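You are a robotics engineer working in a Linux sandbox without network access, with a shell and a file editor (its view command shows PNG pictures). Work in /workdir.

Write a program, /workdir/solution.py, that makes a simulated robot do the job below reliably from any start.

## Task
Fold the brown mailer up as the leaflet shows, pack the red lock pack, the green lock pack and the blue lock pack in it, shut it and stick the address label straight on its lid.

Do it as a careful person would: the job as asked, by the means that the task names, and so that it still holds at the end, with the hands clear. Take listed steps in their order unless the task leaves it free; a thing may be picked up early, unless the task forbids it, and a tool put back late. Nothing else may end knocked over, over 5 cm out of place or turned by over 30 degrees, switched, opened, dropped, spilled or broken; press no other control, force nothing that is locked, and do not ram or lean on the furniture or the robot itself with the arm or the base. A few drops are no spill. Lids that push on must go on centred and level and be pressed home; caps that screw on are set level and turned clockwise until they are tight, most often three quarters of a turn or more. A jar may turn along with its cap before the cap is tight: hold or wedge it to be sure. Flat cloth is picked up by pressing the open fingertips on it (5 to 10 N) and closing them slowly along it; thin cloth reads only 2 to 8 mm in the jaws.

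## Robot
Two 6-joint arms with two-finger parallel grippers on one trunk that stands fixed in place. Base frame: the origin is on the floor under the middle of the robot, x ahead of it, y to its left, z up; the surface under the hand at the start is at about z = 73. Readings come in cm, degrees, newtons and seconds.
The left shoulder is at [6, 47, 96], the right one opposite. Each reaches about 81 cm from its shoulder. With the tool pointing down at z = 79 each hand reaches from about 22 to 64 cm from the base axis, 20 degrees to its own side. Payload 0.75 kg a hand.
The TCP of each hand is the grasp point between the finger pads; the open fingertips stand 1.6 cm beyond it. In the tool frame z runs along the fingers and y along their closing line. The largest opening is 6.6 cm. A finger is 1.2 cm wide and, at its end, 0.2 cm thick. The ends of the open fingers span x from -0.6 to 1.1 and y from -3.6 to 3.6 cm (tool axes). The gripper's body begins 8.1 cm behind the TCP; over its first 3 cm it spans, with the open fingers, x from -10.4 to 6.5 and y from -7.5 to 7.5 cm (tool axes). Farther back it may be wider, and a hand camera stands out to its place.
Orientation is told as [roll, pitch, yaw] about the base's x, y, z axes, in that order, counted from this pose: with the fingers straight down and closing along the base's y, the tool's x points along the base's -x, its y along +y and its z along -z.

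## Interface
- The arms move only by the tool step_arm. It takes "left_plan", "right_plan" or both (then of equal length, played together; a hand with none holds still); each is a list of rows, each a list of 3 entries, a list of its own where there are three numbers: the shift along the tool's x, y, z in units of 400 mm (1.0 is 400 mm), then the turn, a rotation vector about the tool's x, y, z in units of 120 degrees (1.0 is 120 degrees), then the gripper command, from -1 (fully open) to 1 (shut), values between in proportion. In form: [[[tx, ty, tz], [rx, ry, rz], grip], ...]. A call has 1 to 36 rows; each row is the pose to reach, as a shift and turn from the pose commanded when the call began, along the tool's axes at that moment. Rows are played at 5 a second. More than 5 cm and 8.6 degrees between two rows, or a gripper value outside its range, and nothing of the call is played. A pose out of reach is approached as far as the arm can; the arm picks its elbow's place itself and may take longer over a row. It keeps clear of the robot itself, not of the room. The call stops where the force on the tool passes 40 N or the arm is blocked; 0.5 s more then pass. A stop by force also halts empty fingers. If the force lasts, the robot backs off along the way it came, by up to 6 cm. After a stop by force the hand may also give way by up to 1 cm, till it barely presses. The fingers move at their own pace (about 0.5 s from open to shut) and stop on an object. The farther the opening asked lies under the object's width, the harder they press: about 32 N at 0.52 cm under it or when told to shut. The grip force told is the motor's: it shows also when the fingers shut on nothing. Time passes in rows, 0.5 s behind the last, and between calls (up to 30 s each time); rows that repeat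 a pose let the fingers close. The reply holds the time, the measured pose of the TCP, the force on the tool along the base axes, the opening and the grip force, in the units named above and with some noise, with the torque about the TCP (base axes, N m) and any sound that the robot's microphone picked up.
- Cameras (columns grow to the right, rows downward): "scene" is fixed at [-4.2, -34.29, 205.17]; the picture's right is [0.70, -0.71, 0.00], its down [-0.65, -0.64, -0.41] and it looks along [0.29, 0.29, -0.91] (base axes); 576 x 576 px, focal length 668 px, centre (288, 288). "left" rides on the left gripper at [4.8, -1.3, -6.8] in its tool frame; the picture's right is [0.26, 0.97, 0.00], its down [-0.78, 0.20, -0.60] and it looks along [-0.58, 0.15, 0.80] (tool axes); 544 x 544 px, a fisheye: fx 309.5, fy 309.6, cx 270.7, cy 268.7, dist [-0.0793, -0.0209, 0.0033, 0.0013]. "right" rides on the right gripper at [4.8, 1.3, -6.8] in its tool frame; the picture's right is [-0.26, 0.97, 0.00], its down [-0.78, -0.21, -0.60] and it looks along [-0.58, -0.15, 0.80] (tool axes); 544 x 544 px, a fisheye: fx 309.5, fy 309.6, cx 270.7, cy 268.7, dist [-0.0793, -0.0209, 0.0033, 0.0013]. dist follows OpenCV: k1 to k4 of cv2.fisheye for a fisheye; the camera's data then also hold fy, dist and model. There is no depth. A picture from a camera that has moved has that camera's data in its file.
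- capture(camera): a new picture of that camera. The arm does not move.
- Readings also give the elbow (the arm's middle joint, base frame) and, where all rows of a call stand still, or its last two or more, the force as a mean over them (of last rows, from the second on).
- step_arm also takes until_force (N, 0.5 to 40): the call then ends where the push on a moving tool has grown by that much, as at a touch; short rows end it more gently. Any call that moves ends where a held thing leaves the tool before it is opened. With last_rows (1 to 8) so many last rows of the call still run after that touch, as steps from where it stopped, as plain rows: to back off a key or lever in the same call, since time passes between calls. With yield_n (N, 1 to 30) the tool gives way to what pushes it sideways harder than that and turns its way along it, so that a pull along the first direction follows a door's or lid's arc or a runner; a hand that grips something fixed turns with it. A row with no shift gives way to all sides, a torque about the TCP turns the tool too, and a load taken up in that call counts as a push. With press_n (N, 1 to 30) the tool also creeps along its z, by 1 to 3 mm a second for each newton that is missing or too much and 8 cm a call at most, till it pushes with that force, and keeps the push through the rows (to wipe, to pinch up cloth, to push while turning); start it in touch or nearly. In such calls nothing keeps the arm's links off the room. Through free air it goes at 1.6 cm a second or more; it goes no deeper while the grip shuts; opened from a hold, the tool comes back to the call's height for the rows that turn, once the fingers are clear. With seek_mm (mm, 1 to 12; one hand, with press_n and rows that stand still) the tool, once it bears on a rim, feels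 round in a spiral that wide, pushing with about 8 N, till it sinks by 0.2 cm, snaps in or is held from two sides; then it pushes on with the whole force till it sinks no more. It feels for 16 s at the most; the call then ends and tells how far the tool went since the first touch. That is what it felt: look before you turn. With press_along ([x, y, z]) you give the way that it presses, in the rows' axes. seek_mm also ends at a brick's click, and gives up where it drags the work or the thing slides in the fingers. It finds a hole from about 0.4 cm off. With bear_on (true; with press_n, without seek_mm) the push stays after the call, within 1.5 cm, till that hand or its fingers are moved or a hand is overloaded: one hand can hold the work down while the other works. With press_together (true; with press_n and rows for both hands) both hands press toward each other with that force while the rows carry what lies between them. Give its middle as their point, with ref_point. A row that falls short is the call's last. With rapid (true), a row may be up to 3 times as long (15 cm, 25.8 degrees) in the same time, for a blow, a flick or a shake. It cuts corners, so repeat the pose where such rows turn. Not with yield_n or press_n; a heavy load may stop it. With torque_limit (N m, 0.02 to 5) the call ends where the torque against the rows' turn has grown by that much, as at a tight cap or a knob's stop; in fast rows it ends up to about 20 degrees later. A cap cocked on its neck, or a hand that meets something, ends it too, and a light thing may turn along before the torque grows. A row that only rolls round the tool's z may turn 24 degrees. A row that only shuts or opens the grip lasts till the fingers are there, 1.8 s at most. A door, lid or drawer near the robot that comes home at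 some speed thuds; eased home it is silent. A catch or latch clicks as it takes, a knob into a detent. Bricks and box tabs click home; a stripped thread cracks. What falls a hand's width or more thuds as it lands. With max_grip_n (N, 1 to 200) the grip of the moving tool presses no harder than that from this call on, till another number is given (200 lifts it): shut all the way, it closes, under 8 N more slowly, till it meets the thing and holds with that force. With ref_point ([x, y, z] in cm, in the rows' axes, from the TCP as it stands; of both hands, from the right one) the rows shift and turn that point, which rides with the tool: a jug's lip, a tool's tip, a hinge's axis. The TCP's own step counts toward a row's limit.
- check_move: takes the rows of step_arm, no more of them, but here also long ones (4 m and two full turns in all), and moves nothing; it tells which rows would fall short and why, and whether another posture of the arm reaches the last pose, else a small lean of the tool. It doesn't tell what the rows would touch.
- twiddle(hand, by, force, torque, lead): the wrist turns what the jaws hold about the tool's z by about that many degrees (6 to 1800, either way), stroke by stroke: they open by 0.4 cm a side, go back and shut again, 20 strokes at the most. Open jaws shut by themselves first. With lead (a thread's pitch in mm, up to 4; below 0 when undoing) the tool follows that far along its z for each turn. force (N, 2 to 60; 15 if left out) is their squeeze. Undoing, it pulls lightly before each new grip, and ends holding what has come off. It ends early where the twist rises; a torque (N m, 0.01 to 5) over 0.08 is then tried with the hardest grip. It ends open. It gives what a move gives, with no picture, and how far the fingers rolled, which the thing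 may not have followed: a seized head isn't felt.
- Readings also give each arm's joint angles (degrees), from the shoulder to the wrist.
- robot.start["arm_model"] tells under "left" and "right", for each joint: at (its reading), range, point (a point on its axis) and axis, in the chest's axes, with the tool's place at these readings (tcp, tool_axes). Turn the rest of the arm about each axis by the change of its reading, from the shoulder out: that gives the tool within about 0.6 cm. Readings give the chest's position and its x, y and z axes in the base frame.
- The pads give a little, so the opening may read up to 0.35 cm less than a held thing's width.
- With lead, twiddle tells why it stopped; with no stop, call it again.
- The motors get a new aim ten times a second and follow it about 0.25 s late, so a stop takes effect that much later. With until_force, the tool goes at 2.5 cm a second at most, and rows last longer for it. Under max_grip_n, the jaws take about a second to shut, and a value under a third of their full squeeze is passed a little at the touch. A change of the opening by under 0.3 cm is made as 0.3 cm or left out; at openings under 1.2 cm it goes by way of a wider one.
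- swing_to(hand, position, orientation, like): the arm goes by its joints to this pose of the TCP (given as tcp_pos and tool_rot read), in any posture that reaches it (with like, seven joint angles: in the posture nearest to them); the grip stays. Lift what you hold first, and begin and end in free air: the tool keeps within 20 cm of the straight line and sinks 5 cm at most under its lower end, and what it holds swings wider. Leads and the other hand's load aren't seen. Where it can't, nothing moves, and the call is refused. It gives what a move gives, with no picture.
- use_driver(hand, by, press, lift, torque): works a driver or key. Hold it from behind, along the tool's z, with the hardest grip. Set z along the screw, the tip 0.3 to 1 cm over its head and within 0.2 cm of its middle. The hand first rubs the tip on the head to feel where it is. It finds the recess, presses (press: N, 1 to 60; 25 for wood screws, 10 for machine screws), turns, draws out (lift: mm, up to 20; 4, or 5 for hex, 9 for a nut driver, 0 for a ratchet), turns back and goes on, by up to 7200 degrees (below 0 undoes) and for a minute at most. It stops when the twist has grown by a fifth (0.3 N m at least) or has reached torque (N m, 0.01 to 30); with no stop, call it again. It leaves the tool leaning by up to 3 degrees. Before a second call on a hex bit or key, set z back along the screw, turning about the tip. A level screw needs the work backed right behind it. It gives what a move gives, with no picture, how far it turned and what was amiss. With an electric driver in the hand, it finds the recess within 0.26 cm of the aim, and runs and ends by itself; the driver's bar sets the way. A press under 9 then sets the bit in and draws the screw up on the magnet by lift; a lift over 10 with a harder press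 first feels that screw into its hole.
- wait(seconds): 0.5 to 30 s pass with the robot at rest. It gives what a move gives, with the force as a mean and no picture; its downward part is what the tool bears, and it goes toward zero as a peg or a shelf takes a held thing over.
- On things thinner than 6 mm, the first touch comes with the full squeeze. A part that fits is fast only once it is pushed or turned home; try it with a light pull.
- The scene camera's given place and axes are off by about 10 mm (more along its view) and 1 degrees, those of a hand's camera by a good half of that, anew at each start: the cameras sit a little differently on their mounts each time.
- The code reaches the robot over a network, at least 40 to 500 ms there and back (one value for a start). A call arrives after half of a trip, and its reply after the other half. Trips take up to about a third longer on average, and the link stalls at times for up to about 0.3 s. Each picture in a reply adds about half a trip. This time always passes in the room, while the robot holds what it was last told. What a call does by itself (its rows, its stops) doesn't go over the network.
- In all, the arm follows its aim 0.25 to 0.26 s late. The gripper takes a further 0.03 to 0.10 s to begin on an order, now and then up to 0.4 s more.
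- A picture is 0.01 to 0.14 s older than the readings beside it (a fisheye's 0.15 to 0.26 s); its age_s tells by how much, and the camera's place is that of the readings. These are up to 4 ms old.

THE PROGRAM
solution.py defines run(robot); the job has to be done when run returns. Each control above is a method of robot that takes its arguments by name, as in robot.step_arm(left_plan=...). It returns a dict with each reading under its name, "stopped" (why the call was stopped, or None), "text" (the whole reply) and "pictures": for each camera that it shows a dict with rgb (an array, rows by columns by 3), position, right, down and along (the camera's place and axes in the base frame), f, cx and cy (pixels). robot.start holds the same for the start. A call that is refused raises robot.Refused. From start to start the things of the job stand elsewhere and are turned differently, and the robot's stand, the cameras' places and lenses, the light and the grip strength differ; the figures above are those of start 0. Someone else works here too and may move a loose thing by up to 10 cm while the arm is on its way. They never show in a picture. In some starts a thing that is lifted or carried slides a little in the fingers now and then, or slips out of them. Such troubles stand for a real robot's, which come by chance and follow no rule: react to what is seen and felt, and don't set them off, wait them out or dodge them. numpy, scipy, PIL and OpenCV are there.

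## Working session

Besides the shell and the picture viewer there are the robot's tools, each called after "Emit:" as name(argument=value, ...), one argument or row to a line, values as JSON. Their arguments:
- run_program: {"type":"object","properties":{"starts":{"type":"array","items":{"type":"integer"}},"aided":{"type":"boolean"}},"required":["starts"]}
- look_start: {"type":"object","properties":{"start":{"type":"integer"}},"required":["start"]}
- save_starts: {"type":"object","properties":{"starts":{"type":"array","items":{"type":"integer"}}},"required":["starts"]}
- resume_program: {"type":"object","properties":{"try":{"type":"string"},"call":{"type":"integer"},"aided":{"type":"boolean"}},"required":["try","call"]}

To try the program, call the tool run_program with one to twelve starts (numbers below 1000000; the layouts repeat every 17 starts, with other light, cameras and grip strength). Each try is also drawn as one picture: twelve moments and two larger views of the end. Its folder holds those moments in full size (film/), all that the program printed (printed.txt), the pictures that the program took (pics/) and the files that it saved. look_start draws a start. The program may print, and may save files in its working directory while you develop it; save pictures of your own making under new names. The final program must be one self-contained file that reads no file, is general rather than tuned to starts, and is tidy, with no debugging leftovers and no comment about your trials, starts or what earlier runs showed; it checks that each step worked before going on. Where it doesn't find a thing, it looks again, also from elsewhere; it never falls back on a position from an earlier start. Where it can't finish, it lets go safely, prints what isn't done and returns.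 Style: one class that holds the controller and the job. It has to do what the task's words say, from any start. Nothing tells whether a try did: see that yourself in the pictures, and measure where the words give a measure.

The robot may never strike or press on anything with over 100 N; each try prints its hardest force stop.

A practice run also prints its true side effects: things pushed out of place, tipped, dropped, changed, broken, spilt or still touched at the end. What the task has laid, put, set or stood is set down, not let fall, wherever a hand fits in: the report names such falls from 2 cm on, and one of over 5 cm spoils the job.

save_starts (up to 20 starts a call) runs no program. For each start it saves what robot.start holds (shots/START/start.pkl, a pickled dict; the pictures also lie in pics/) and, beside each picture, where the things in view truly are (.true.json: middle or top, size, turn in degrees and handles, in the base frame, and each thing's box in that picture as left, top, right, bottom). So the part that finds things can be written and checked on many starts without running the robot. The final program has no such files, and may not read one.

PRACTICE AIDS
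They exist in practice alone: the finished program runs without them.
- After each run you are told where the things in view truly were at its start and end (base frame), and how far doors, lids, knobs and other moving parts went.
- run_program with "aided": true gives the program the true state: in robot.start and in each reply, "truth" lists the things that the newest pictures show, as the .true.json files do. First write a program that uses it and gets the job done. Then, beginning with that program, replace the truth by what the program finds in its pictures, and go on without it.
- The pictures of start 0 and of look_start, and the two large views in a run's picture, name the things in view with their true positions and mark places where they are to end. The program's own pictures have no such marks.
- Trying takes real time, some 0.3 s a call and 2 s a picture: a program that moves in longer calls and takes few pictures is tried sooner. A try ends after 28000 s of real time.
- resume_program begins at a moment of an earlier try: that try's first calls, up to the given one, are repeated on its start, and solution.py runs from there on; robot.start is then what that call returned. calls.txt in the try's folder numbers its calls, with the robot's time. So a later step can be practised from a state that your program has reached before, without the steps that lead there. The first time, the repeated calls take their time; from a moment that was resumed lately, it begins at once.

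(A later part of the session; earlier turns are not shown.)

Emit:
run_program(
  starts=[112,113,114,115,116,117,118,119,120,121,122,123],
)

```text
start 112: the program ran to its end; ended at 764 s after 328 calls; force stops 0; side effects: none; picture: runs/105_start112/film.png
truly, at the start (base frame, cm): brown mailer middle [30.3, -12.0, 73.1], turned -80.0 degrees; red lock pack middle [28.2, 17.7, 74.0], turned -17.0 degrees; brown mailer inside top [30.7, -11.9, 73.3], turned -80.0 degrees; green lock pack middle [41.7, 15.7, 74.0], turned 69.0 degrees; blue lock pack middle [63.7, 17.7, 74.0], turned 58.0 degrees; address label middle [40.3, -37.2, 80.5], turned -121.0 degrees; brown mailer right back ear middle [41.1, -21.8, 73.1], turned to 0.0 degrees (shut 90.0, open 0.0); brown mailer right outer wall middle [32.5, -24.3, 73.1], turned to -0.0 degrees (shut 90.0, open 0.0); brown mailer back wall middle [39.2, -10.4, 73.1], turned to -0.0 degrees (shut 90.0, open 0.0); brown mailer right wall top middle [33.1, -27.7, 73.1], turned to 0.0 degrees (shut 90.0, open 0.0); brown mailer right lid wing middle [49.9, -19.2, 73.1], turned to 0.0 degrees (shut 90.0, open 0.0); brown mailer right inner wall middle [33.7, -31.1, 73.1], turned to 0.0 degrees (shut 90.0, open 0.0); brown mailer lid middle [47.9, -8.8, 73.1], turned to -0.0 degrees (shut 90.0, open 0.0); brown mailer right front ear middle [23.6, -25.0, 73.1], turned to -0.0 degrees (shut 90.0, open 0.0); brown mailer front wall middle [21.4, -13.6, 73.1], turned to 0.0 degrees (shut 90.0, open 0.0); label feeder middle [43.6, -39.1, 76.7], turned -121.0 degrees
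truly, at the end (base frame, cm): brown mailer middle [36.0, -3.0, 78.0], turned -105.0 degrees; red lock pack middle [56.0, 12.9, 74.0], turned 91.0 degrees; green lock pack middle [30.4, 18.0, 74.0], turned -90.0 degrees; blue lock pack middle [63.7, 17.7, 74.0], turned 58.0 degrees; brown mailer right wall top middle [38.9, -13.1, 81.5], turned to 80.5 degrees (shut 90.0, open 0.0); brown mailer right outer wall middle [36.2, -12.7, 79.7], turned to 89.6 degrees (shut 90.0, open 0.0); brown mailer left outer wall middle [41.0, 5.3, 79.7], turned to 89.6 degrees (shut 90.0, open 0.0); brown mailer front wall middle [35.5, -2.8, 84.7], turned to 89.7 degrees (shut 90.0, open 0.0); brown mailer left inner wall middle [40.9, 4.6, 79.8], turned to 98.0 degrees (shut 90.0, open 0.0); brown mailer left wall top middle [43.5, 4.3, 81.5], turned to 81.3 degrees (shut 90.0, open 0.0); brown mailer right lid wing middle [47.1, -16.9, 76.2], turned to 0.1 degrees (shut 90.0, open 0.0); brown mailer back wall middle [41.7, -4.5, 74.8], turned to 89.7 degrees (shut 90.0, open 0.0); brown mailer lid middle [49.8, -6.7, 76.2], turned to -35.0 degrees (shut 90.0, open 0.0); label feeder middle [43.6, -39.1, 76.7], turned -121.0 degrees; brown mailer left lid wing middle [52.6, 3.4, 76.6], turned to 11.0 degrees (shut 90.0, open 0.0); brown mailer tuck flap middle [58.0, -8.9, 75.8], turned to 0.4 degrees (shut 90.0, open 0.0)
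truly, parts that move: brown mailer right back ear turns from 90 (shut) to 0 (open) degrees: 0 at the start, -47.8 to 137.9 on the way, 89.5 at the end; brown mailer right outer wall turns from 90 (shut) to 0 (open) degrees: -0 at the start, -0.3 to 90.4 on the way, 89.6 at the end; brown mailer back wall turns from 90 (shut) to 0 (open) degrees: -0 at the start, -0.1 to 107.7 on the way, 89.7 at the end; brown mailer right wall top turns from 90 (shut) to 0 (open) degrees: 0 at the start, -0.5 to 97.8 on the way, 80.5 at the end; brown mailer right lid wing turns from 90 (shut) to 0 (open) degrees: 0 at the start, 0 to 0.1 on the way, 0.1 at the end; brown mailer right inner wall turns from 90 (shut) to 0 (open) degrees: 0 at the start, 0 to 110.1 on the way, 98.7 at the end; brown mailer lid turns from 90 (shut) to 0 (open) degrees: -0 at the start, -63.5 to 6.4 on the way, -35 at the end; brown mailer right front ear turns from 90 (shut) to 0 (open) degrees: -0 at the start, -37.5 to 153.1 on the way, 89.5 at the end
Stopped, as the mailer was lost from sight. Not done: packing it, shutting it, labelling it.

start 113: the program ran to its end; ended at 940 s after 416 calls; force stops 0; side effects: none; picture: runs/105_start113/film.png
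truly, at the start (base frame, cm): brown mailer middle [26.7, 9.0, 73.2], turned -104.0 degrees; red lock pack middle [53.2, 19.1, 74.2], turned 119.0 degrees; brown mailer inside top [27.1, 8.9, 73.3], turned -104.0 degrees; green lock pack middle [26.2, 32.0, 74.2], turned 172.0 degrees; blue lock pack middle [58.5, 31.7, 74.0], turned -86.0 degrees; address label middle [35.4, -33.2, 80.5], turned -85.0 degrees; brown mailer right back ear middle [32.6, -4.4, 73.2], turned to -0.0 degrees (shut 90.0, open 0.0); brown mailer back wall middle [35.5, 6.8, 73.2], turned to -0.0 degrees (shut 90.0, open 0.0); brown mailer right lid wing middle [41.6, -5.5, 73.1], turned to 0.0 degrees (shut 90.0, open 0.0); brown mailer lid middle [44.1, 4.7, 73.1], turned to 0.0 degrees (shut 90.0, open 0.0); brown mailer right outer wall middle [23.7, -3.1, 73.1], turned to -0.0 degrees (shut 90.0, open 0.0); brown mailer right wall top middle [22.8, -6.5, 73.1], turned to 0.0 degrees (shut 90.0, open 0.0); brown mailer right inner wall middle [22.0, -9.8, 73.1], turned to 0.0 degrees (shut 90.0, open 0.0); brown mailer tuck flap middle [52.4, 2.6, 73.1], turned to 0.0 degrees (shut 90.0, open 0.0); brown mailer left back ear middle [38.2, 18.1, 73.2], turned to -0.0 degrees (shut 90.0, open 0.0); brown mailer left lid wing middle [46.7, 14.9, 73.1], turned to -0.0 degrees (shut 90.0, open 0.0)
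truly, at the end (base frame, cm): brown mailer middle [38.9, 0.8, 73.1], turned -90.0 degrees; address label middle [38.9, -1.8, 79.4], turned -89.0 degrees; brown mailer right wall top middle [38.9, -8.2, 79.5], turned to 80.3 degrees (shut 90.0, open 0.0); brown mailer left wall top middle [38.8, 9.9, 79.5], turned to 81.9 degrees (shut 90.0, open 0.0); brown mailer right outer wall middle [38.9, -8.5, 76.3], turned to 89.6 degrees (shut 90.0, open 0.0); brown mailer left outer wall middle [38.8, 10.2, 76.3], turned to 89.6 degrees (shut 90.0, open 0.0); brown mailer right inner wall middle [38.9, -7.8, 76.5], turned to 98.9 degrees (shut 90.0, open 0.0); brown mailer right lid wing middle [39.0, -6.8, 76.9], turned to 103.1 degrees (shut 90.0, open 0.0); brown mailer left lid wing middle [38.9, 8.9, 76.9], turned to 94.1 degrees (shut 90.0, open 0.0); brown mailer left inner wall middle [38.8, 9.5, 76.4], turned to 97.4 degrees (shut 90.0, open 0.0); brown mailer left front ear middle [35.5, 9.8, 76.2], turned to 89.5 degrees (shut 90.0, open 0.0); label feeder middle [39.2, -32.8, 76.7], turned -85.0 degrees; brown mailer lid middle [38.9, 0.8, 79.2], turned to 91.5 degrees (shut 90.0, open 0.0); brown mailer back wall middle [44.7, 0.9, 76.3], turned to 90.8 degrees (shut 90.0, open 0.0); brown mailer tuck flap middle [33.2, 0.8, 76.2], turned to 88.1 degrees (shut 90.0, open 0.0); brown mailer front wall middle [32.9, 0.8, 76.3], turned to 89.5 degrees (shut 90.0, open 0.0)
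truly, parts that move: brown mailer right back ear turns from 90 (shut) to 0 (open) degrees: -0 at the start, -70.6 to 140.5 on the way, 89.5 at the end; brown mailer back wall turns from 90 (shut) to 0 (open) degrees: -0 at the start, -0.1 to 98.6 on the way, 90.8 at the end; brown mailer right lid wing turns from 90 (shut) to 0 (open) degrees: 0 at the start, 0 to 172 on the way, 103.1 at the end; brown mailer lid turns from 90 (shut) to 0 (open) degrees: 0 at the start, -67.7 to 91.5 on the way, 91.5 at the end; brown mailer right outer wall turns from 90 (shut) to 0 (open) degrees: -0 at the start, -0.4 to 90.4 on the way, 89.6 at the end; brown mailer right wall top turns from 90 (shut) to 0 (open) degrees: 0 at the start, -0.7 to 98.4 on the way, 80.3 at the end; brown mailer right inner wall turns from 90 (shut) to 0 (open) degrees: 0 at the start, 0 to 109.2 on the way, 98.9 at the end; brown mailer tuck flap turns from 90 (shut) to 0 (open) degrees: 0 at the start, 0 to 115.2 on the way, 88.1 at the end
The mailer is folded, packed, shut and labelled.

start 114: the program ran to its end; ended at 874 s after 393 calls; force stops 12, the hardest at 58 N; side effects: none; picture: runs/105_start114/film.png
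truly, at the start (base frame, cm): brown mailer middle [31.1, -2.3, 73.1], turned -107.0 degrees; red lock pack middle [29.9, 26.5, 74.0], turned 97.0 degrees; brown mailer inside top [31.4, -2.4, 73.3], turned -107.0 degrees; green lock pack middle [40.9, 25.3, 74.0], turned 15.0 degrees; blue lock pack middle [52.4, 18.4, 74.0], turned 173.0 degrees; address label middle [33.5, -37.1, 80.5], turned -91.0 degrees; brown mailer left wall top middle [35.7, 13.0, 73.1], turned to 0.0 degrees (shut 90.0, open 0.0); brown mailer left outer wall middle [34.7, 9.6, 73.1], turned to -0.0 degrees (shut 90.0, open 0.0); brown mailer left inner wall middle [36.7, 16.3, 73.1], turned to 0.0 degrees (shut 90.0, open 0.0); brown mailer left front ear middle [25.9, 11.4, 73.1], turned to -0.0 degrees (shut 90.0, open 0.0); brown mailer right back ear middle [36.2, -16.0, 73.1], turned to 0.0 degrees (shut 90.0, open 0.0); brown mailer right outer wall middle [27.4, -14.3, 73.1], turned to -0.0 degrees (shut 90.0, open 0.0); brown mailer back wall middle [39.7, -5.0, 73.1], turned to -0.0 degrees (shut 90.0, open 0.0); brown mailer right wall top middle [26.4, -17.6, 73.1], turned to 0.0 degrees (shut 90.0, open 0.0); brown mailer left back ear middle [43.0, 6.2, 73.1], turned to 0.0 degrees (shut 90.0, open 0.0); brown mailer right inner wall middle [25.4, -20.9, 73.1], turned to 0.0 degrees (shut 90.0, open 0.0)
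truly, at the end (base frame, cm): brown mailer middle [42.3, -11.5, 73.2], turned -96.0 degrees; red lock pack middle [55.6, 12.6, 74.0], turned -90.0 degrees; brown mailer inside top [42.7, -11.5, 73.3], turned -96.0 degrees; green lock pack middle [55.5, 19.6, 74.0], turned 91.0 degrees; blue lock pack middle [55.0, 26.6, 74.0], turned 91.0 degrees; address label middle [33.7, -41.7, 80.5], turned -94.0 degrees; brown mailer right lid wing middle [51.2, -23.0, 84.0], turned to 0.1 degrees (shut 90.0, open 0.0); brown mailer lid middle [52.2, -12.5, 84.0], turned to -32.4 degrees (shut 90.0, open 0.0); brown mailer tuck flap middle [57.3, -13.0, 90.8], turned to 0.1 degrees (shut 90.0, open 0.0); brown mailer back wall middle [48.4, -12.1, 76.3], turned to 84.9 degrees (shut 90.0, open 0.0); brown mailer right back ear middle [49.2, -23.1, 76.0], turned to -45.0 degrees (shut 90.0, open 0.0); brown mailer left lid wing middle [53.0, -2.0, 84.2], turned to 8.1 degrees (shut 90.0, open 0.0); brown mailer front wall middle [36.3, -10.9, 76.3], turned to 87.6 degrees (shut 90.0, open 0.0); brown mailer right front ear middle [33.8, -21.9, 76.1], turned to -30.9 degrees (shut 90.0, open 0.0); brown mailer right outer wall middle [41.0, -23.9, 73.2], turned to -0.0 degrees (shut 90.0, open 0.0); brown mailer right wall top middle [40.7, -27.4, 73.2], turned to 1.2 degrees (shut 90.0, open 0.0)
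truly, parts that move: brown mailer left wall top turns from 90 (shut) to 0 (open) degrees: 0 at the start, -0.5 to 3.2 on the way, -0.2 at the end; brown mailer left outer wall turns from 90 (shut) to 0 (open) degrees: -0 at the start, -0.5 to 0.4 on the way, 0 at the end; brown mailer left inner wall turns from 90 (shut) to 0 (open) degrees: 0 at the start, 0 to 39.7 on the way, 15.5 at the end; brown mailer left front ear turns from 90 (shut) to 0 (open) degrees: -0 at the start, -57.3 to -0 on the way, -31 at the end; brown mailer right back ear turns from 90 (shut) to 0 (open) degrees: 0 at the start, -47.7 to 0.5 on the way, -45 at the end; brown mailer right outer wall turns from 90 (shut) to 0 (open) degrees: -0 at the start, -0.4 to 2.4 on the way, -0 at the end; brown mailer back wall turns from 90 (shut) to 0 (open) degrees: -0 at the start, -0 to 122.9 on the way, 84.9 at the end; brown mailer right wall top turns from 90 (shut) to 0 (open) degrees: 0 at the start, -0.4 to 2.4 on the way, 1.2 at the end
Stopped, as the right inner flap could not be lifted off the table. Not done: folding the mailer, packing it, shutting it, labelling it.

start 115: the program ran to its end; ended at 1065 s after 455 calls; force stops 0; side effects: none; picture: runs/105_start115/film.png
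truly, at the start (base frame, cm): brown mailer middle [23.9, -6.0, 73.1], turned -81.0 degrees; red lock pack middle [21.3, 22.8, 74.0], turned 13.0 degrees; brown mailer inside top [24.3, -5.9, 73.3], turned -81.0 degrees; green lock pack middle [31.2, 22.2, 74.0], turned -74.0 degrees; blue lock pack middle [40.6, 22.2, 74.0], turned -93.0 degrees; address label middle [49.8, -33.8, 80.5], turned -124.0 degrees; brown mailer left lid wing middle [40.1, 7.1, 73.1], turned to 0.0 degrees (shut 90.0, open 0.0); brown mailer left back ear middle [31.0, 6.8, 73.1], turned to 0.0 degrees (shut 90.0, open 0.0); brown mailer back wall middle [32.8, -4.6, 73.1], turned to -0.0 degrees (shut 90.0, open 0.0); brown mailer left inner wall middle [21.0, 13.2, 73.1], turned to 0.0 degrees (shut 90.0, open 0.0); brown mailer left wall top middle [21.5, 9.8, 73.1], turned to 0.0 degrees (shut 90.0, open 0.0); brown mailer right outer wall middle [25.7, -18.3, 73.1], turned to -0.0 degrees (shut 90.0, open 0.0); brown mailer right back ear middle [34.4, -16.1, 73.1], turned to 0.0 degrees (shut 90.0, open 0.0); brown mailer left outer wall middle [22.0, 6.4, 73.1], turned to -0.0 degrees (shut 90.0, open 0.0); brown mailer right wall top middle [26.2, -21.8, 73.1], turned to 0.0 degrees (shut 90.0, open 0.0); brown mailer front wall middle [14.9, -7.3, 73.1], turned to -0.0 degrees (shut 90.0, open 0.0)
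truly, at the end (base frame, cm): brown mailer middle [40.3, 1.5, 73.1], turned -89.0 degrees; address label middle [40.2, -1.5, 79.4], turned -90.0 degrees; brown mailer right wall top middle [40.4, -7.5, 79.5], turned to 82.5 degrees (shut 90.0, open 0.0); brown mailer left wall top middle [40.2, 10.5, 79.5], turned to 81.3 degrees (shut 90.0, open 0.0); brown mailer right outer wall middle [40.4, -7.9, 76.3], turned to 89.6 degrees (shut 90.0, open 0.0); brown mailer right inner wall middle [40.4, -7.1, 76.4], turned to 96.8 degrees (shut 90.0, open 0.0); brown mailer right lid wing middle [40.5, -6.2, 76.9], turned to 103.1 degrees (shut 90.0, open 0.0); brown mailer left outer wall middle [40.2, 10.9, 76.3], turned to 89.6 degrees (shut 90.0, open 0.0); brown mailer left inner wall middle [40.2, 10.1, 76.5], turned to 98.0 degrees (shut 90.0, open 0.0); brown mailer left lid wing middle [40.3, 9.3, 76.9], turned to 100.5 degrees (shut 90.0, open 0.0); brown mailer left front ear middle [36.9, 10.5, 76.2], turned to 89.5 degrees (shut 90.0, open 0.0); brown mailer lid middle [40.4, 1.5, 79.2], turned to 91.5 degrees (shut 90.0, open 0.0); brown mailer back wall middle [46.2, 1.6, 76.3], turned to 90.8 degrees (shut 90.0, open 0.0); brown mailer tuck flap middle [34.7, 1.4, 76.2], turned to 88.1 degrees (shut 90.0, open 0.0); brown mailer front wall middle [34.4, 1.4, 76.3], turned to 89.5 degrees (shut 90.0, open 0.0); label feeder middle [53.0, -35.9, 76.7], turned -123.0 degrees
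truly, parts that move: brown mailer left lid wing turns from 90 (shut) to 0 (open) degrees: 0 at the start, 0 to 172 on the way, 100.5 at the end; brown mailer left back ear turns from 90 (shut) to 0 (open) degrees: 0 at the start, -78.8 to 150.3 on the way, 89.5 at the end; brown mailer back wall turns from 90 (shut) to 0 (open) degrees: -0 at the start, -0.1 to 136.1 on the way, 90.8 at the end; brown mailer left inner wall turns from 90 (shut) to 0 (open) degrees: 0 at the start, 0 to 109.8 on the way, 98 at the end; brown mailer left wall top turns from 90 (shut) to 0 (open) degrees: 0 at the start, -0.6 to 93.4 on the way, 81.3 at the end; brown mailer right outer wall turns from 90 (shut) to 0 (open) degrees: -0 at the start, -0.2 to 90.4 on the way, 89.6 at the end; brown mailer right back ear turns from 90 (shut) to 0 (open) degrees: 0 at the start, -61.1 to 146.2 on the way, 89.5 at the end; brown mailer left outer wall turns from 90 (shut) to 0 (open) degrees: -0 at the start, -0.3 to 90.4 on the way, 89.6 at the end
The mailer is folded, packed, shut and labelled.

start 116: the program ran to its end; ended at 1224 s after 466 calls; force stops 0; side effects: none; picture: runs/105_start116/film.png
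truly, at the start (base frame, cm): brown mailer middle [25.6, -6.1, 73.1], turned -99.0 degrees; red lock pack middle [46.1, 10.2, 74.0], turned -59.0 degrees; brown mailer inside top [26.0, -6.2, 73.3], turned -99.0 degrees; green lock pack middle [41.0, 20.6, 74.0], turned 20.0 degrees; blue lock pack middle [57.6, 19.9, 74.0], turned 50.0 degrees; address label middle [30.1, -41.3, 80.5], turned -86.0 degrees; brown mailer right lid wing middle [41.7, -19.4, 73.1], turned to 0.0 degrees (shut 90.0, open 0.0); brown mailer right back ear middle [32.6, -19.0, 73.1], turned to 0.0 degrees (shut 90.0, open 0.0); brown mailer back wall middle [34.6, -7.6, 73.1], turned to -0.0 degrees (shut 90.0, open 0.0); brown mailer lid middle [43.3, -9.0, 73.1], turned to -0.0 degrees (shut 90.0, open 0.0); brown mailer right outer wall middle [23.6, -18.5, 73.1], turned to -0.0 degrees (shut 90.0, open 0.0); brown mailer left inner wall middle [28.7, 13.0, 73.1], turned to 0.0 degrees (shut 90.0, open 0.0); brown mailer right wall top middle [23.1, -21.9, 73.1], turned to 0.0 degrees (shut 90.0, open 0.0); brown mailer left wall top middle [28.1, 9.6, 73.1], turned to 0.0 degrees (shut 90.0, open 0.0); brown mailer tuck flap middle [51.7, -10.3, 73.1], turned to -0.0 degrees (shut 90.0, open 0.0); brown mailer left outer wall middle [27.6, 6.2, 73.1], turned to -0.0 degrees (shut 90.0, open 0.0)
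truly, at the end (base frame, cm): brown mailer middle [39.3, 0.6, 73.1], turned -89.0 degrees; address label middle [39.0, -2.4, 79.4], turned -89.0 degrees; brown mailer right wall top middle [39.4, -8.4, 79.5], turned to 80.8 degrees (shut 90.0, open 0.0); brown mailer left wall top middle [39.2, 9.6, 79.5], turned to 83.9 degrees (shut 90.0, open 0.0); brown mailer right outer wall middle [39.4, -8.8, 76.3], turned to 89.6 degrees (shut 90.0, open 0.0); brown mailer left outer wall middle [39.2, 9.9, 76.3], turned to 89.6 degrees (shut 90.0, open 0.0); brown mailer right inner wall middle [39.4, -8.1, 76.5], turned to 98.5 degrees (shut 90.0, open 0.0); brown mailer right lid wing middle [39.5, -7.1, 76.9], turned to 103.0 degrees (shut 90.0, open 0.0); brown mailer left lid wing middle [39.3, 8.7, 76.9], turned to 92.7 degrees (shut 90.0, open 0.0); brown mailer left inner wall middle [39.2, 9.2, 76.4], turned to 95.4 degrees (shut 90.0, open 0.0); brown mailer left front ear middle [35.9, 9.6, 76.2], turned to 89.5 degrees (shut 90.0, open 0.0); brown mailer lid middle [39.4, 0.6, 79.2], turned to 91.5 degrees (shut 90.0, open 0.0); brown mailer back wall middle [45.1, 0.6, 76.3], turned to 90.8 degrees (shut 90.0, open 0.0); brown mailer tuck flap middle [33.7, 0.5, 76.2], turned to 88.1 degrees (shut 90.0, open 0.0); brown mailer front wall middle [33.4, 0.5, 76.3], turned to 89.5 degrees (shut 90.0, open 0.0); label feeder middle [33.9, -41.0, 76.7], turned -86.0 degrees
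truly, parts that move: brown mailer right lid wing turns from 90 (shut) to 0 (open) degrees: 0 at the start, -0.1 to 172 on the way, 103 at the end; brown mailer right back ear turns from 90 (shut) to 0 (open) degrees: 0 at the start, -49.5 to 140.5 on the way, 89.5 at the end; brown mailer back wall turns from 90 (shut) to 0 (open) degrees: -0 at the start, -0.1 to 121.3 on the way, 90.8 at the end; brown mailer lid turns from 90 (shut) to 0 (open) degrees: -0 at the start, -66.2 to 91.5 on the way, 91.5 at the end; brown mailer right outer wall turns from 90 (shut) to 0 (open) degrees: -0 at the start, -0.1 to 90.4 on the way, 89.6 at the end; brown mailer left inner wall turns from 90 (shut) to 0 (open) degrees: 0 at the start, 0 to 109.5 on the way, 95.4 at the end; brown mailer right wall top turns from 90 (shut) to 0 (open) degrees: 0 at the start, -0.5 to 97.9 on the way, 80.8 at the end; brown mailer left wall top turns from 90 (shut) to 0 (open) degrees: 0 at the start, -0.5 to 97.7 on the way, 83.9 at the end
The mailer is folded, packed, shut and labelled.

start 117: the program ran to its end; ended at 1139 s after 482 calls; force stops 0; side effects: none; picture: runs/105_start117/film.png
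truly, at the start (base frame, cm): brown mailer middle [31.3, -6.9, 73.1], turned -68.0 degrees; red lock pack middle [26.6, 17.4, 74.2], turned 4.0 degrees; brown mailer inside top [31.7, -6.7, 73.3], turned -68.0 degrees; green lock pack middle [45.6, 18.6, 74.0], turned 179.0 degrees; blue lock pack middle [56.3, 17.9, 74.0], turned 160.0 degrees; address label middle [40.1, -35.3, 80.5], turned -99.0 degrees; brown mailer right outer wall middle [35.9, -18.5, 73.1], turned to 0.0 degrees (shut 90.0, open 0.0); brown mailer right wall top middle [37.2, -21.7, 73.1], turned to 0.0 degrees (shut 90.0, open 0.0); brown mailer right inner wall middle [38.5, -24.9, 73.1], turned to 0.0 degrees (shut 90.0, open 0.0); brown mailer right back ear middle [43.9, -14.4, 73.1], turned to 0.0 degrees (shut 90.0, open 0.0); brown mailer right front ear middle [27.3, -21.0, 73.2], turned to -0.0 degrees (shut 90.0, open 0.0); label feeder middle [43.9, -35.9, 76.7], turned -99.0 degrees; brown mailer back wall middle [39.7, -3.5, 73.1], turned to 0.0 degrees (shut 90.0, open 0.0); brown mailer front wall middle [22.9, -10.2, 73.2], turned to -0.0 degrees (shut 90.0, open 0.0); brown mailer right lid wing middle [51.9, -10.0, 73.1], turned to 0.0 degrees (shut 90.0, open 0.0); brown mailer left back ear middle [35.3, 7.2, 73.1], turned to 0.0 degrees (shut 90.0, open 0.0)
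truly, at the end (base frame, cm): brown mailer middle [39.2, -1.1, 73.1], turned -90.0 degrees; address label middle [39.3, -4.2, 79.4], turned -89.0 degrees; brown mailer right wall top middle [39.3, -10.2, 79.5], turned to 81.4 degrees (shut 90.0, open 0.0); brown mailer left wall top middle [39.1, 7.9, 79.5], turned to 80.6 degrees (shut 90.0, open 0.0); brown mailer right outer wall middle [39.3, -10.5, 76.3], turned to 89.6 degrees (shut 90.0, open 0.0); brown mailer left outer wall middle [39.1, 8.2, 76.3], turned to 89.6 degrees (shut 90.0, open 0.0); brown mailer right inner wall middle [39.3, -9.8, 76.5], turned to 97.9 degrees (shut 90.0, open 0.0); brown mailer right lid wing middle [39.3, -8.8, 76.9], turned to 103.0 degrees (shut 90.0, open 0.0); brown mailer left inner wall middle [39.1, 7.5, 76.5], turned to 98.7 degrees (shut 90.0, open 0.0); brown mailer left lid wing middle [39.2, 6.7, 76.9], turned to 98.9 degrees (shut 90.0, open 0.0); brown mailer left front ear middle [35.8, 7.9, 76.2], turned to 89.5 degrees (shut 90.0, open 0.0); brown mailer lid middle [39.3, -1.1, 79.2], turned to 91.5 degrees (shut 90.0, open 0.0); label feeder middle [43.9, -35.9, 76.7], turned -99.0 degrees; brown mailer back wall middle [45.0, -1.1, 76.3], turned to 90.8 degrees (shut 90.0, open 0.0); brown mailer tuck flap middle [33.6, -1.2, 76.2], turned to 88.1 degrees (shut 90.0, open 0.0); brown mailer front wall middle [33.3, -1.2, 76.3], turned to 89.4 degrees (shut 90.0, open 0.0)
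truly, parts that move: brown mailer right outer wall turns from 90 (shut) to 0 (open) degrees: 0 at the start, -0.1 to 90.4 on the way, 89.6 at the end; brown mailer right wall top turns from 90 (shut) to 0 (open) degrees: 0 at the start, -0.9 to 97.9 on the way, 81.4 at the end; brown mailer right inner wall turns from 90 (shut) to 0 (open) degrees: 0 at the start, 0 to 110.1 on the way, 97.9 at the end; brown mailer right back ear turns from 90 (shut) to 0 (open) degrees: 0 at the start, -52.1 to 142.3 on the way, 89.5 at the end; brown mailer right front ear turns from 90 (shut) to 0 (open) degrees: -0 at the start, -51.5 to 149.1 on the way, 89.5 at the end; brown mailer back wall turns from 90 (shut) to 0 (open) degrees: 0 at the start, -0.1 to 137.2 on the way, 90.8 at the end; brown mailer front wall turns from 90 (shut) to 0 (open) degrees: -0 at the start, -0 to 152.8 on the way, 89.4 at the end; brown mailer right lid wing turns from 90 (shut) to 0 (open) degrees: 0 at the start, 0 to 172 on the way, 103 at the end
The mailer is folded, packed, shut and labelled.

start 118: the program ran to its end; ended at 288 s after 150 calls; force stops 2, the hardest at 40 N; side effects: lock pack blue is still touched; picture: runs/105_start118/film.png
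truly, at the start (base frame, cm): brown mailer middle [30.2, -8.4, 73.1], turned -96.0 degrees; red lock pack middle [26.3, 25.1, 74.0], turned 130.0 degrees; brown mailer inside top [30.6, -8.4, 73.3], turned -96.0 degrees; green lock pack middle [51.6, 20.4, 74.0], turned 109.0 degrees; blue lock pack middle [37.6, 21.4, 74.0], turned 167.0 degrees; address label middle [44.9, -34.2, 80.5], turned -113.0 degrees; brown mailer back wall middle [39.2, -9.4, 73.1], turned to -0.0 degrees (shut 90.0, open 0.0); brown mailer right back ear middle [37.8, -20.9, 73.1], turned to 0.0 degrees (shut 90.0, open 0.0); brown mailer lid middle [48.1, -10.3, 73.1], turned to -0.0 degrees (shut 90.0, open 0.0); brown mailer right lid wing middle [47.0, -20.8, 73.1], turned to 0.0 degrees (shut 90.0, open 0.0); brown mailer right outer wall middle [28.8, -20.8, 73.1], turned to -0.0 degrees (shut 90.0, open 0.0); brown mailer right wall top middle [28.5, -24.2, 73.1], turned to 0.0 degrees (shut 90.0, open 0.0); brown mailer left back ear middle [40.4, 2.2, 73.1], turned to 0.0 degrees (shut 90.0, open 0.0); brown mailer left lid wing middle [49.3, 0.1, 73.1], turned to 0.0 degrees (shut 90.0, open 0.0); brown mailer tuck flap middle [56.5, -11.3, 73.1], turned to -0.0 degrees (shut 90.0, open 0.0); brown mailer right inner wall middle [28.1, -27.6, 73.1], turned to 0.0 degrees (shut 90.0, open 0.0)
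truly, at the end (base frame, cm): brown mailer middle [28.1, 1.1, 73.2], turned -91.0 degrees; red lock pack middle [56.5, 25.1, 76.0], turned -89.0 degrees; brown mailer inside top [28.5, 1.1, 73.3], turned -91.0 degrees; green lock pack middle [56.0, 25.1, 74.0], turned 90.0 degrees; blue lock pack middle [38.4, 19.1, 92.7], turned 44.0 degrees; address label middle [44.9, -34.2, 80.5], turned -113.0 degrees; brown mailer left inner wall middle [28.5, 20.5, 73.2], turned to -0.0 degrees (shut 90.0, open 0.0); brown mailer left wall top middle [28.4, 17.1, 73.2], turned to 0.0 degrees (shut 90.0, open 0.0); brown mailer left outer wall middle [28.3, 13.6, 73.2], turned to 0.0 degrees (shut 90.0, open 0.0); brown mailer right inner wall middle [27.7, -18.3, 73.1], turned to 0.6 degrees (shut 90.0, open 0.0); brown mailer left back ear middle [37.2, 12.6, 73.2], turned to 0.0 degrees (shut 90.0, open 0.0); brown mailer right wall top middle [27.8, -14.9, 73.2], turned to -0.6 degrees (shut 90.0, open 0.0); brown mailer right back ear middle [36.8, -10.7, 73.2], turned to 1.3 degrees (shut 90.0, open 0.0); brown mailer right outer wall middle [27.9, -11.4, 73.2], turned to 0.0 degrees (shut 90.0, open 0.0); brown mailer left lid wing middle [46.3, 10.7, 74.7], turned to 41.3 degrees (shut 90.0, open 0.0); brown mailer left front ear middle [19.4, 12.9, 73.2], turned to 0.0 degrees (shut 90.0, open 0.0)
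truly, parts that move: brown mailer back wall turns from 90 (shut) to 0 (open) degrees: -0 at the start, -0.3 to -0 on the way, 0 at the end; brown mailer right back ear turns from 90 (shut) to 0 (open) degrees: 0 at the start, -0.1 to 1.3 on the way, 1.3 at the end; brown mailer lid turns from 90 (shut) to 0 (open) degrees: -0 at the start, -0 to 0.1 on the way, 0.1 at the end; brown mailer right lid wing turns from 90 (shut) to 0 (open) degrees: 0 at the start, 0 to 0.2 on the way, 0.2 at the end; brown mailer right outer wall turns from 90 (shut) to 0 (open) degrees: -0 at the start, -0.2 to 0.1 on the way, 0 at the end; brown mailer right wall top turns from 90 (shut) to 0 (open) degrees: 0 at the start, -0.6 to 0 on the way, -0.6 at the end; brown mailer left back ear turns from 90 (shut) to 0 (open) degrees: 0 at the start, -0.5 to 0.2 on the way, 0 at the end; brown mailer left lid wing turns from 90 (shut) to 0 (open) degrees: 0 at the start, 0 to 51.7 on the way, 41.3 at the end
Stopped, as the lid could not be raised. Not done: folding the mailer, packing it, shutting it, labelling it.

start 119: the program crashed; ended at 1075 s after 417 calls; force stops 0; side effects: none; picture: runs/105_start119/film.png
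truly, at the start (base frame, cm): brown mailer middle [25.6, -6.6, 73.1], turned -99.0 degrees; red lock pack middle [24.1, 25.1, 74.0], turned -94.0 degrees; brown mailer inside top [26.0, -6.7, 73.3], turned -99.0 degrees; green lock pack middle [34.4, 27.2, 74.0], turned 88.0 degrees; blue lock pack middle [49.9, 16.1, 74.0], turned -44.0 degrees; address label middle [45.3, -35.6, 80.5], turned -74.0 degrees; brown mailer back wall middle [34.5, -8.0, 73.1], turned to -0.0 degrees (shut 90.0, open 0.0); brown mailer right back ear middle [32.6, -19.5, 73.1], turned to 0.0 degrees (shut 90.0, open 0.0); brown mailer left inner wall middle [28.5, 12.6, 73.1], turned to 0.0 degrees (shut 90.0, open 0.0); brown mailer right outer wall middle [23.6, -19.0, 73.1], turned to -0.0 degrees (shut 90.0, open 0.0); brown mailer lid middle [43.3, -9.4, 73.1], turned to -0.0 degrees (shut 90.0, open 0.0); brown mailer right lid wing middle [41.7, -19.8, 73.1], turned to 0.0 degrees (shut 90.0, open 0.0); brown mailer left wall top middle [28.0, 9.2, 73.1], turned to 0.0 degrees (shut 90.0, open 0.0); brown mailer right wall top middle [23.1, -22.4, 73.1], turned to 0.0 degrees (shut 90.0, open 0.0); brown mailer left back ear middle [36.2, 3.5, 73.1], turned to 0.0 degrees (shut 90.0, open 0.0); brown mailer right inner wall middle [22.6, -25.8, 73.1], turned to 0.0 degrees (shut 90.0, open 0.0)
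truly, at the end (base frame, cm): brown mailer middle [39.7, 0.7, 73.1], turned -90.0 degrees; address label middle [39.6, -1.7, 79.4], turned -89.0 degrees; brown mailer right wall top middle [39.7, -8.3, 79.5], turned to 82.9 degrees (shut 90.0, open 0.0); brown mailer right lid wing middle [39.8, -7.0, 76.9], turned to 103.1 degrees (shut 90.0, open 0.0); brown mailer right inner wall middle [39.7, -7.9, 76.4], turned to 96.4 degrees (shut 90.0, open 0.0); brown mailer right outer wall middle [39.7, -8.6, 76.3], turned to 89.6 degrees (shut 90.0, open 0.0); brown mailer lid middle [39.7, 0.7, 79.2], turned to 91.5 degrees (shut 90.0, open 0.0); brown mailer front wall middle [33.7, 0.7, 76.3], turned to 89.6 degrees (shut 90.0, open 0.0); brown mailer tuck flap middle [34.0, 0.7, 76.2], turned to 88.1 degrees (shut 90.0, open 0.0); brown mailer back wall middle [45.5, 0.7, 76.3], turned to 90.8 degrees (shut 90.0, open 0.0); brown mailer left wall top middle [39.6, 9.7, 79.5], turned to 82.4 degrees (shut 90.0, open 0.0); brown mailer left lid wing middle [39.7, 8.8, 76.9], turned to 92.1 degrees (shut 90.0, open 0.0); brown mailer left inner wall middle [39.6, 9.3, 76.4], turned to 96.9 degrees (shut 90.0, open 0.0); brown mailer left outer wall middle [39.6, 10.1, 76.3], turned to 89.6 degrees (shut 90.0, open 0.0); label feeder middle [48.9, -34.6, 76.7], turned -74.0 degrees; mailer leaflet middle [70.5, -11.5, 86.9], turned -91.0 degrees
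truly, parts that move: brown mailer back wall turns from 90 (shut) to 0 (open) degrees: -0 at the start, -0.1 to 104.3 on the way, 90.8 at the end; brown mailer right back ear turns from 90 (shut) to 0 (open) degrees: 0 at the start, -57.4 to 142.8 on the way, 89.5 at the end; brown mailer left inner wall turns from 90 (shut) to 0 (open) degrees: 0 at the start, 0 to 109.8 on the way, 96.9 at the end; brown mailer right outer wall turns from 90 (shut) to 0 (open) degrees: -0 at the start, -0.2 to 90.4 on the way, 89.6 at the end; brown mailer lid turns from 90 (shut) to 0 (open) degrees: -0 at the start, -64.6 to 91.5 on the way, 91.5 at the end; brown mailer right lid wing turns from 90 (shut) to 0 (open) degrees: 0 at the start, -0.1 to 172 on the way, 103.1 at the end; brown mailer left wall top turns from 90 (shut) to 0 (open) degrees: 0 at the start, -1.5 to 97.4 on the way, 82.4 at the end; brown mailer right wall top turns from 90 (shut) to 0 (open) degrees: 0 at the start, -1.5 to 98.6 on the way, 82.9 at the end
Stopped, as the controller broke the call off; the robot may have moved. Not done: labelling it.
Traceback (most recent call last):
  File "solution.py", line 2045, in run
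    step()
    ~~~~^^
  File "solution.py", line 2017, in stick_label
    self.lay_label(grip)
    ~~~~~~~~~~~~~~^^^^^^
  File "solution.py", line 1761, in lay_label
    self.park('left')
    ~~~~~~~~~^^^^^^^^
  File "solution.py", line 894, in park
    self.move(**{hand: self.home(hand) for hand in hands or SIDE}, pace=4.0, rest=1)
    ~~~~~~~~~^^^^^^^^^^^^^^^^^^^^^^^^^^^^^^^^^^^^^^^^^^^^^^^^^^^^^^^^^^^^^^^^^^^^^^^
  File "solution.py", line 282, in move
    done = self.play(rows + rows[-1:] * rest, **options)
  File "solution.py", line 344, in play
    self.now = self.robot.step_arm(**plans, **options)
               ~~~~~~~~~~~~~~~~~~~^^^^^^^^^^^^^^^^^^^^
Refused: the controller broke the call off; the robot may have moved

During handling of the above exception, another exception occurred:

Traceback (most recent call last):
  File "solution.py", line 2055, in run
    MailerJob(robot).run()
    ~~~~~~~~~~~~~~~~~~~~^^
  File "solution.py", line 2049, in run
    self.withdraw()
    ~~~~~~~~~~~~~^^
  File "solution.py", line 2037, in withdraw
    self.park()
    ~~~~~~~~~^^
  File "solution.py", line 894, in park
    self.move(**{hand: self.home(hand) for hand in hands or SIDE}, pace=4.0, rest=1)
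    ~~~~~~~~~^^^^^^^^^^^^^^^^^^^^^^^^^^^^^^^^^^^^^^^^^^^^^^^^^^^^^^^^^^^^^^^^^^^^^^^
  File "solution.py", line 282, in move
    done = self.play(rows + rows[-1:] * rest, **options)
  File "solution.py", line 344, in play
    self.now = self.robot.step_arm(**plans, **options)
               ~~~~~~~~~~~~~~~~~~~^^^^^^^^^^^^^^^^^^^^
Refused: the controller broke the call off; the robot may have moved

start 120: the program ran to its end; ended at 1025 s after 437 calls; force stops 1, the hardest at 40 N; side effects: none; picture: runs/105_start120/film.png
truly, at the start (base frame, cm): brown mailer middle [25.8, 3.1, 73.1], turned -69.0 degrees; red lock pack middle [43.1, 15.8, 74.3], turned -174.0 degrees; brown mailer inside top [26.2, 3.2, 73.3], turned -69.0 degrees; green lock pack middle [31.3, 27.7, 74.0], turned -151.0 degrees; blue lock pack middle [52.3, 27.6, 74.0], turned 166.0 degrees; address label middle [26.6, -35.8, 80.5], turned -93.0 degrees; brown mailer right outer wall middle [30.4, -8.5, 73.1], turned to -0.0 degrees (shut 90.0, open 0.0); brown mailer right wall top middle [31.7, -11.8, 73.1], turned to -0.0 degrees (shut 90.0, open 0.0); brown mailer right front ear middle [21.8, -11.0, 73.1], turned to -0.0 degrees (shut 90.0, open 0.0); brown mailer right inner wall middle [32.9, -15.0, 73.1], turned to -0.0 degrees (shut 90.0, open 0.0); brown mailer right back ear middle [38.4, -4.5, 73.1], turned to 0.0 degrees (shut 90.0, open 0.0); brown mailer front wall middle [17.4, -0.2, 73.1], turned to 0.0 degrees (shut 90.0, open 0.0); brown mailer back wall middle [34.3, 6.4, 73.1], turned to -0.0 degrees (shut 90.0, open 0.0); brown mailer right lid wing middle [46.4, -0.2, 73.1], turned to 0.0 degrees (shut 90.0, open 0.0); brown mailer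 left lid wing middle [38.8, 19.5, 73.1], turned to 0.0 degrees (shut 90.0, open 0.0); brown mailer lid middle [42.5, 9.6, 73.1], turned to -0.0 degrees (shut 90.0, open 0.0)
truly, at the end (base frame, cm): brown mailer middle [39.9, 0.6, 73.1], turned -89.0 degrees; address label middle [40.0, -2.0, 79.4], turned -89.0 degrees; brown mailer right wall top middle [40.1, -8.4, 79.5], turned to 83.1 degrees (shut 90.0, open 0.0); brown mailer left wall top middle [39.8, 9.6, 79.5], turned to 81.3 degrees (shut 90.0, open 0.0); brown mailer right outer wall middle [40.1, -8.8, 76.3], turned to 89.6 degrees (shut 90.0, open 0.0); brown mailer right inner wall middle [40.0, -8.1, 76.4], turned to 96.2 degrees (shut 90.0, open 0.0); brown mailer right lid wing middle [40.1, -7.1, 76.9], turned to 103.1 degrees (shut 90.0, open 0.0); brown mailer left outer wall middle [39.8, 9.9, 76.3], turned to 89.6 degrees (shut 90.0, open 0.0); brown mailer left lid wing middle [39.9, 8.7, 76.9], turned to 91.7 degrees (shut 90.0, open 0.0); brown mailer left inner wall middle [39.8, 9.2, 76.5], turned to 97.9 degrees (shut 90.0, open 0.0); brown mailer left front ear middle [36.5, 9.5, 76.2], turned to 89.5 degrees (shut 90.0, open 0.0); brown mailer lid middle [40.0, 0.6, 79.2], turned to 91.5 degrees (shut 90.0, open 0.0); brown mailer back wall middle [45.8, 0.7, 76.3], turned to 90.8 degrees (shut 90.0, open 0.0); brown mailer tuck flap middle [34.3, 0.5, 76.2], turned to 88.1 degrees (shut 90.0, open 0.0); brown mailer front wall middle [34.0, 0.5, 76.3], turned to 89.5 degrees (shut 90.0, open 0.0); label feeder middle [30.4, -36.0, 76.7], turned -93.0 degrees
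truly, parts that move: brown mailer right outer wall turns from 90 (shut) to 0 (open) degrees: -0 at the start, -0.1 to 90.4 on the way, 89.6 at the end; brown mailer right wall top turns from 90 (shut) to 0 (open) degrees: -0 at the start, -0.6 to 98 on the way, 83.1 at the end; brown mailer right front ear turns from 90 (shut) to 0 (open) degrees: -0 at the start, -45.7 to 152.3 on the way, 89.5 at the end; brown mailer right inner wall turns from 90 (shut) to 0 (open) degrees: -0 at the start, -0 to 109.4 on the way, 96.2 at the end; brown mailer right back ear turns from 90 (shut) to 0 (open) degrees: 0 at the start, -43.2 to 142 on the way, 89.5 at the end; brown mailer front wall turns from 90 (shut) to 0 (open) degrees: 0 at the start, 0 to 151.3 on the way, 89.5 at the end; brown mailer back wall turns from 90 (shut) to 0 (open) degrees: -0 at the start, -0.1 to 112.1 on the way, 90.8 at the end; brown mailer right lid wing turns from 90 (shut) to 0 (open) degrees: 0 at the start, 0 to 172 on the way, 103.1 at the end
The mailer is folded, packed, shut and labelled.

start 121: the program ran to its end; ended at 1228 s after 467 calls; force stops 3, the hardest at 40 N; side effects: none; picture: runs/105_start121/film.png
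truly, at the start (base frame, cm): brown mailer middle [23.6, -4.7, 73.1], turned -92.0 degrees; red lock pack middle [39.2, 19.4, 74.0], turned 15.0 degrees; brown mailer inside top [24.0, -4.7, 73.3], turned -92.0 degrees; green lock pack middle [52.0, 22.0, 74.0], turned -85.0 degrees; blue lock pack middle [35.9, 28.6, 74.0], turned 105.0 degrees; address label middle [46.4, -33.5, 80.5], turned -112.0 degrees; brown mailer back wall middle [32.7, -5.0, 73.1], turned to -0.0 degrees (shut 90.0, open 0.0); brown mailer right back ear middle [32.1, -16.6, 73.1], turned to 0.0 degrees (shut 90.0, open 0.0); brown mailer lid middle [41.5, -5.4, 73.1], turned to -0.0 degrees (shut 90.0, open 0.0); brown mailer left lid wing middle [42.0, 5.2, 73.1], turned to 0.0 degrees (shut 90.0, open 0.0); brown mailer right lid wing middle [41.2, -15.9, 73.1], turned to 0.0 degrees (shut 90.0, open 0.0); brown mailer left back ear middle [33.0, 6.6, 73.1], turned to 0.0 degrees (shut 90.0, open 0.0); brown mailer right outer wall middle [23.1, -17.1, 73.1], turned to -0.0 degrees (shut 90.0, open 0.0); brown mailer left inner wall middle [24.4, 14.7, 73.1], turned to 0.0 degrees (shut 90.0, open 0.0); brown mailer right wall top middle [23.0, -20.6, 73.1], turned to 0.0 degrees (shut 90.0, open 0.0); brown mailer tuck flap middle [50.1, -5.7, 73.1], turned to -0.0 degrees (shut 90.0, open 0.0)
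truly, at the end (base frame, cm): brown mailer middle [39.8, 0.4, 73.1], turned -90.0 degrees; address label middle [39.9, -2.2, 79.4], turned -90.0 degrees; brown mailer right wall top middle [39.9, -8.6, 79.5], turned to 80.1 degrees (shut 90.0, open 0.0); brown mailer left wall top middle [39.8, 9.4, 79.5], turned to 82.3 degrees (shut 90.0, open 0.0); brown mailer right outer wall middle [39.9, -8.9, 76.3], turned to 89.6 degrees (shut 90.0, open 0.0); brown mailer right inner wall middle [39.9, -8.2, 76.5], turned to 99.1 degrees (shut 90.0, open 0.0); brown mailer right lid wing middle [40.0, -7.3, 76.9], turned to 103.0 degrees (shut 90.0, open 0.0); brown mailer left outer wall middle [39.8, 9.8, 76.3], turned to 89.6 degrees (shut 90.0, open 0.0); brown mailer left lid wing middle [39.9, 8.3, 76.9], turned to 98.0 degrees (shut 90.0, open 0.0); brown mailer left inner wall middle [39.8, 9.0, 76.4], turned to 97.0 degrees (shut 90.0, open 0.0); brown mailer left front ear middle [36.5, 9.4, 76.2], turned to 89.5 degrees (shut 90.0, open 0.0); brown mailer lid middle [39.9, 0.4, 79.2], turned to 91.5 degrees (shut 90.0, open 0.0); brown mailer back wall middle [45.7, 0.4, 76.3], turned to 90.8 degrees (shut 90.0, open 0.0); label feeder middle [49.9, -34.9, 76.7], turned -112.0 degrees; brown mailer tuck flap middle [34.2, 0.4, 76.2], turned to 88.1 degrees (shut 90.0, open 0.0); brown mailer front wall middle [33.9, 0.4, 76.3], turned to 89.5 degrees (shut 90.0, open 0.0)
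truly, parts that move: brown mailer back wall turns from 90 (shut) to 0 (open) degrees: -0 at the start, -0.1 to 103.6 on the way, 90.8 at the end; brown mailer right back ear turns from 90 (shut) to 0 (open) degrees: 0 at the start, -54.7 to 140.9 on the way, 89.5 at the end; brown mailer lid turns from 90 (shut) to 0 (open) degrees: -0 at the start, -66.1 to 91.5 on the way, 91.5 at the end; brown mailer left lid wing turns from 90 (shut) to 0 (open) degrees: 0 at the start, 0 to 172 on the way, 98 at the end; brown mailer right lid wing turns from 90 (shut) to 0 (open) degrees: 0 at the start, 0 to 172 on the way, 103 at the end; brown mailer left back ear turns from 90 (shut) to 0 (open) degrees: 0 at the start, -78.8 to 150.9 on the way, 89.5 at the end; brown mailer right outer wall turns from 90 (shut) to 0 (open) degrees: -0 at the start, -0.2 to 90.4 on the way, 89.6 at the end; brown mailer left inner wall turns from 90 (shut) to 0 (open) degrees: 0 at the start, 0 to 109.5 on the way, 97 at the end
The mailer is folded, packed, shut and labelled.

start 122: the program ran to its end; ended at 1061 s after 476 calls; force stops 1, the hardest at 40 N; side effects: none; picture: runs/105_start122/film.png
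truly, at the start (base frame, cm): brown mailer middle [27.2, -11.2, 73.1], turned -68.0 degrees; red lock pack middle [32.1, 10.9, 74.0], turned -111.0 degrees; brown mailer inside top [27.6, -11.0, 73.3], turned -68.0 degrees; green lock pack middle [29.3, 20.9, 74.0], turned -160.0 degrees; blue lock pack middle [56.6, 13.8, 74.0], turned 39.0 degrees; address label middle [27.4, -43.7, 80.5], turned -74.0 degrees; brown mailer right inner wall middle [34.6, -29.1, 73.1], turned to 0.0 degrees (shut 90.0, open 0.0); label feeder middle [31.1, -42.7, 76.7], turned -74.0 degrees; brown mailer right wall top middle [33.3, -25.9, 73.1], turned to 0.0 degrees (shut 90.0, open 0.0); brown mailer right back ear middle [39.9, -18.5, 73.1], turned to 0.0 degrees (shut 90.0, open 0.0); brown mailer right outer wall middle [32.0, -22.7, 73.1], turned to -0.0 degrees (shut 90.0, open 0.0); brown mailer right lid wing middle [47.9, -14.0, 73.1], turned to 0.0 degrees (shut 90.0, open 0.0); brown mailer left back ear middle [31.0, 3.0, 73.1], turned to 0.0 degrees (shut 90.0, open 0.0); brown mailer left wall top middle [21.1, 3.6, 73.1], turned to 0.0 degrees (shut 90.0, open 0.0); brown mailer left inner wall middle [19.8, 6.8, 73.1], turned to 0.0 degrees (shut 90.0, open 0.0); brown mailer left outer wall middle [22.4, 0.4, 73.1], turned to -0.0 degrees (shut 90.0, open 0.0)
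truly, at the end (base frame, cm): brown mailer middle [39.6, 0.6, 73.1], turned -91.0 degrees; address label middle [39.8, -2.3, 79.5], turned -91.0 degrees; brown mailer right wall top middle [39.5, -8.4, 79.5], turned to 80.4 degrees (shut 90.0, open 0.0); brown mailer left wall top middle [39.8, 9.7, 79.5], turned to 82.2 degrees (shut 90.0, open 0.0); brown mailer right outer wall middle [39.5, -8.7, 76.3], turned to 89.6 degrees (shut 90.0, open 0.0); brown mailer right inner wall middle [39.5, -8.0, 76.5], turned to 98.8 degrees (shut 90.0, open 0.0); brown mailer left outer wall middle [39.8, 10.0, 76.3], turned to 89.6 degrees (shut 90.0, open 0.0); brown mailer right lid wing middle [39.6, -7.0, 76.9], turned to 103.1 degrees (shut 90.0, open 0.0); brown mailer left lid wing middle [39.9, 8.7, 76.9], turned to 93.1 degrees (shut 90.0, open 0.0); brown mailer left inner wall middle [39.8, 9.3, 76.4], turned to 97.1 degrees (shut 90.0, open 0.0); brown mailer left front ear middle [36.5, 9.7, 76.2], turned to 89.5 degrees (shut 90.0, open 0.0); brown mailer lid middle [39.7, 0.6, 79.2], turned to 91.5 degrees (shut 90.0, open 0.0); brown mailer back wall middle [45.5, 0.5, 76.3], turned to 90.8 degrees (shut 90.0, open 0.0); brown mailer tuck flap middle [34.0, 0.7, 76.2], turned to 88.1 degrees (shut 90.0, open 0.0); brown mailer front wall middle [33.7, 0.7, 76.3], turned to 89.6 degrees (shut 90.0, open 0.0); label feeder middle [31.1, -42.7, 76.7], turned -74.0 degrees
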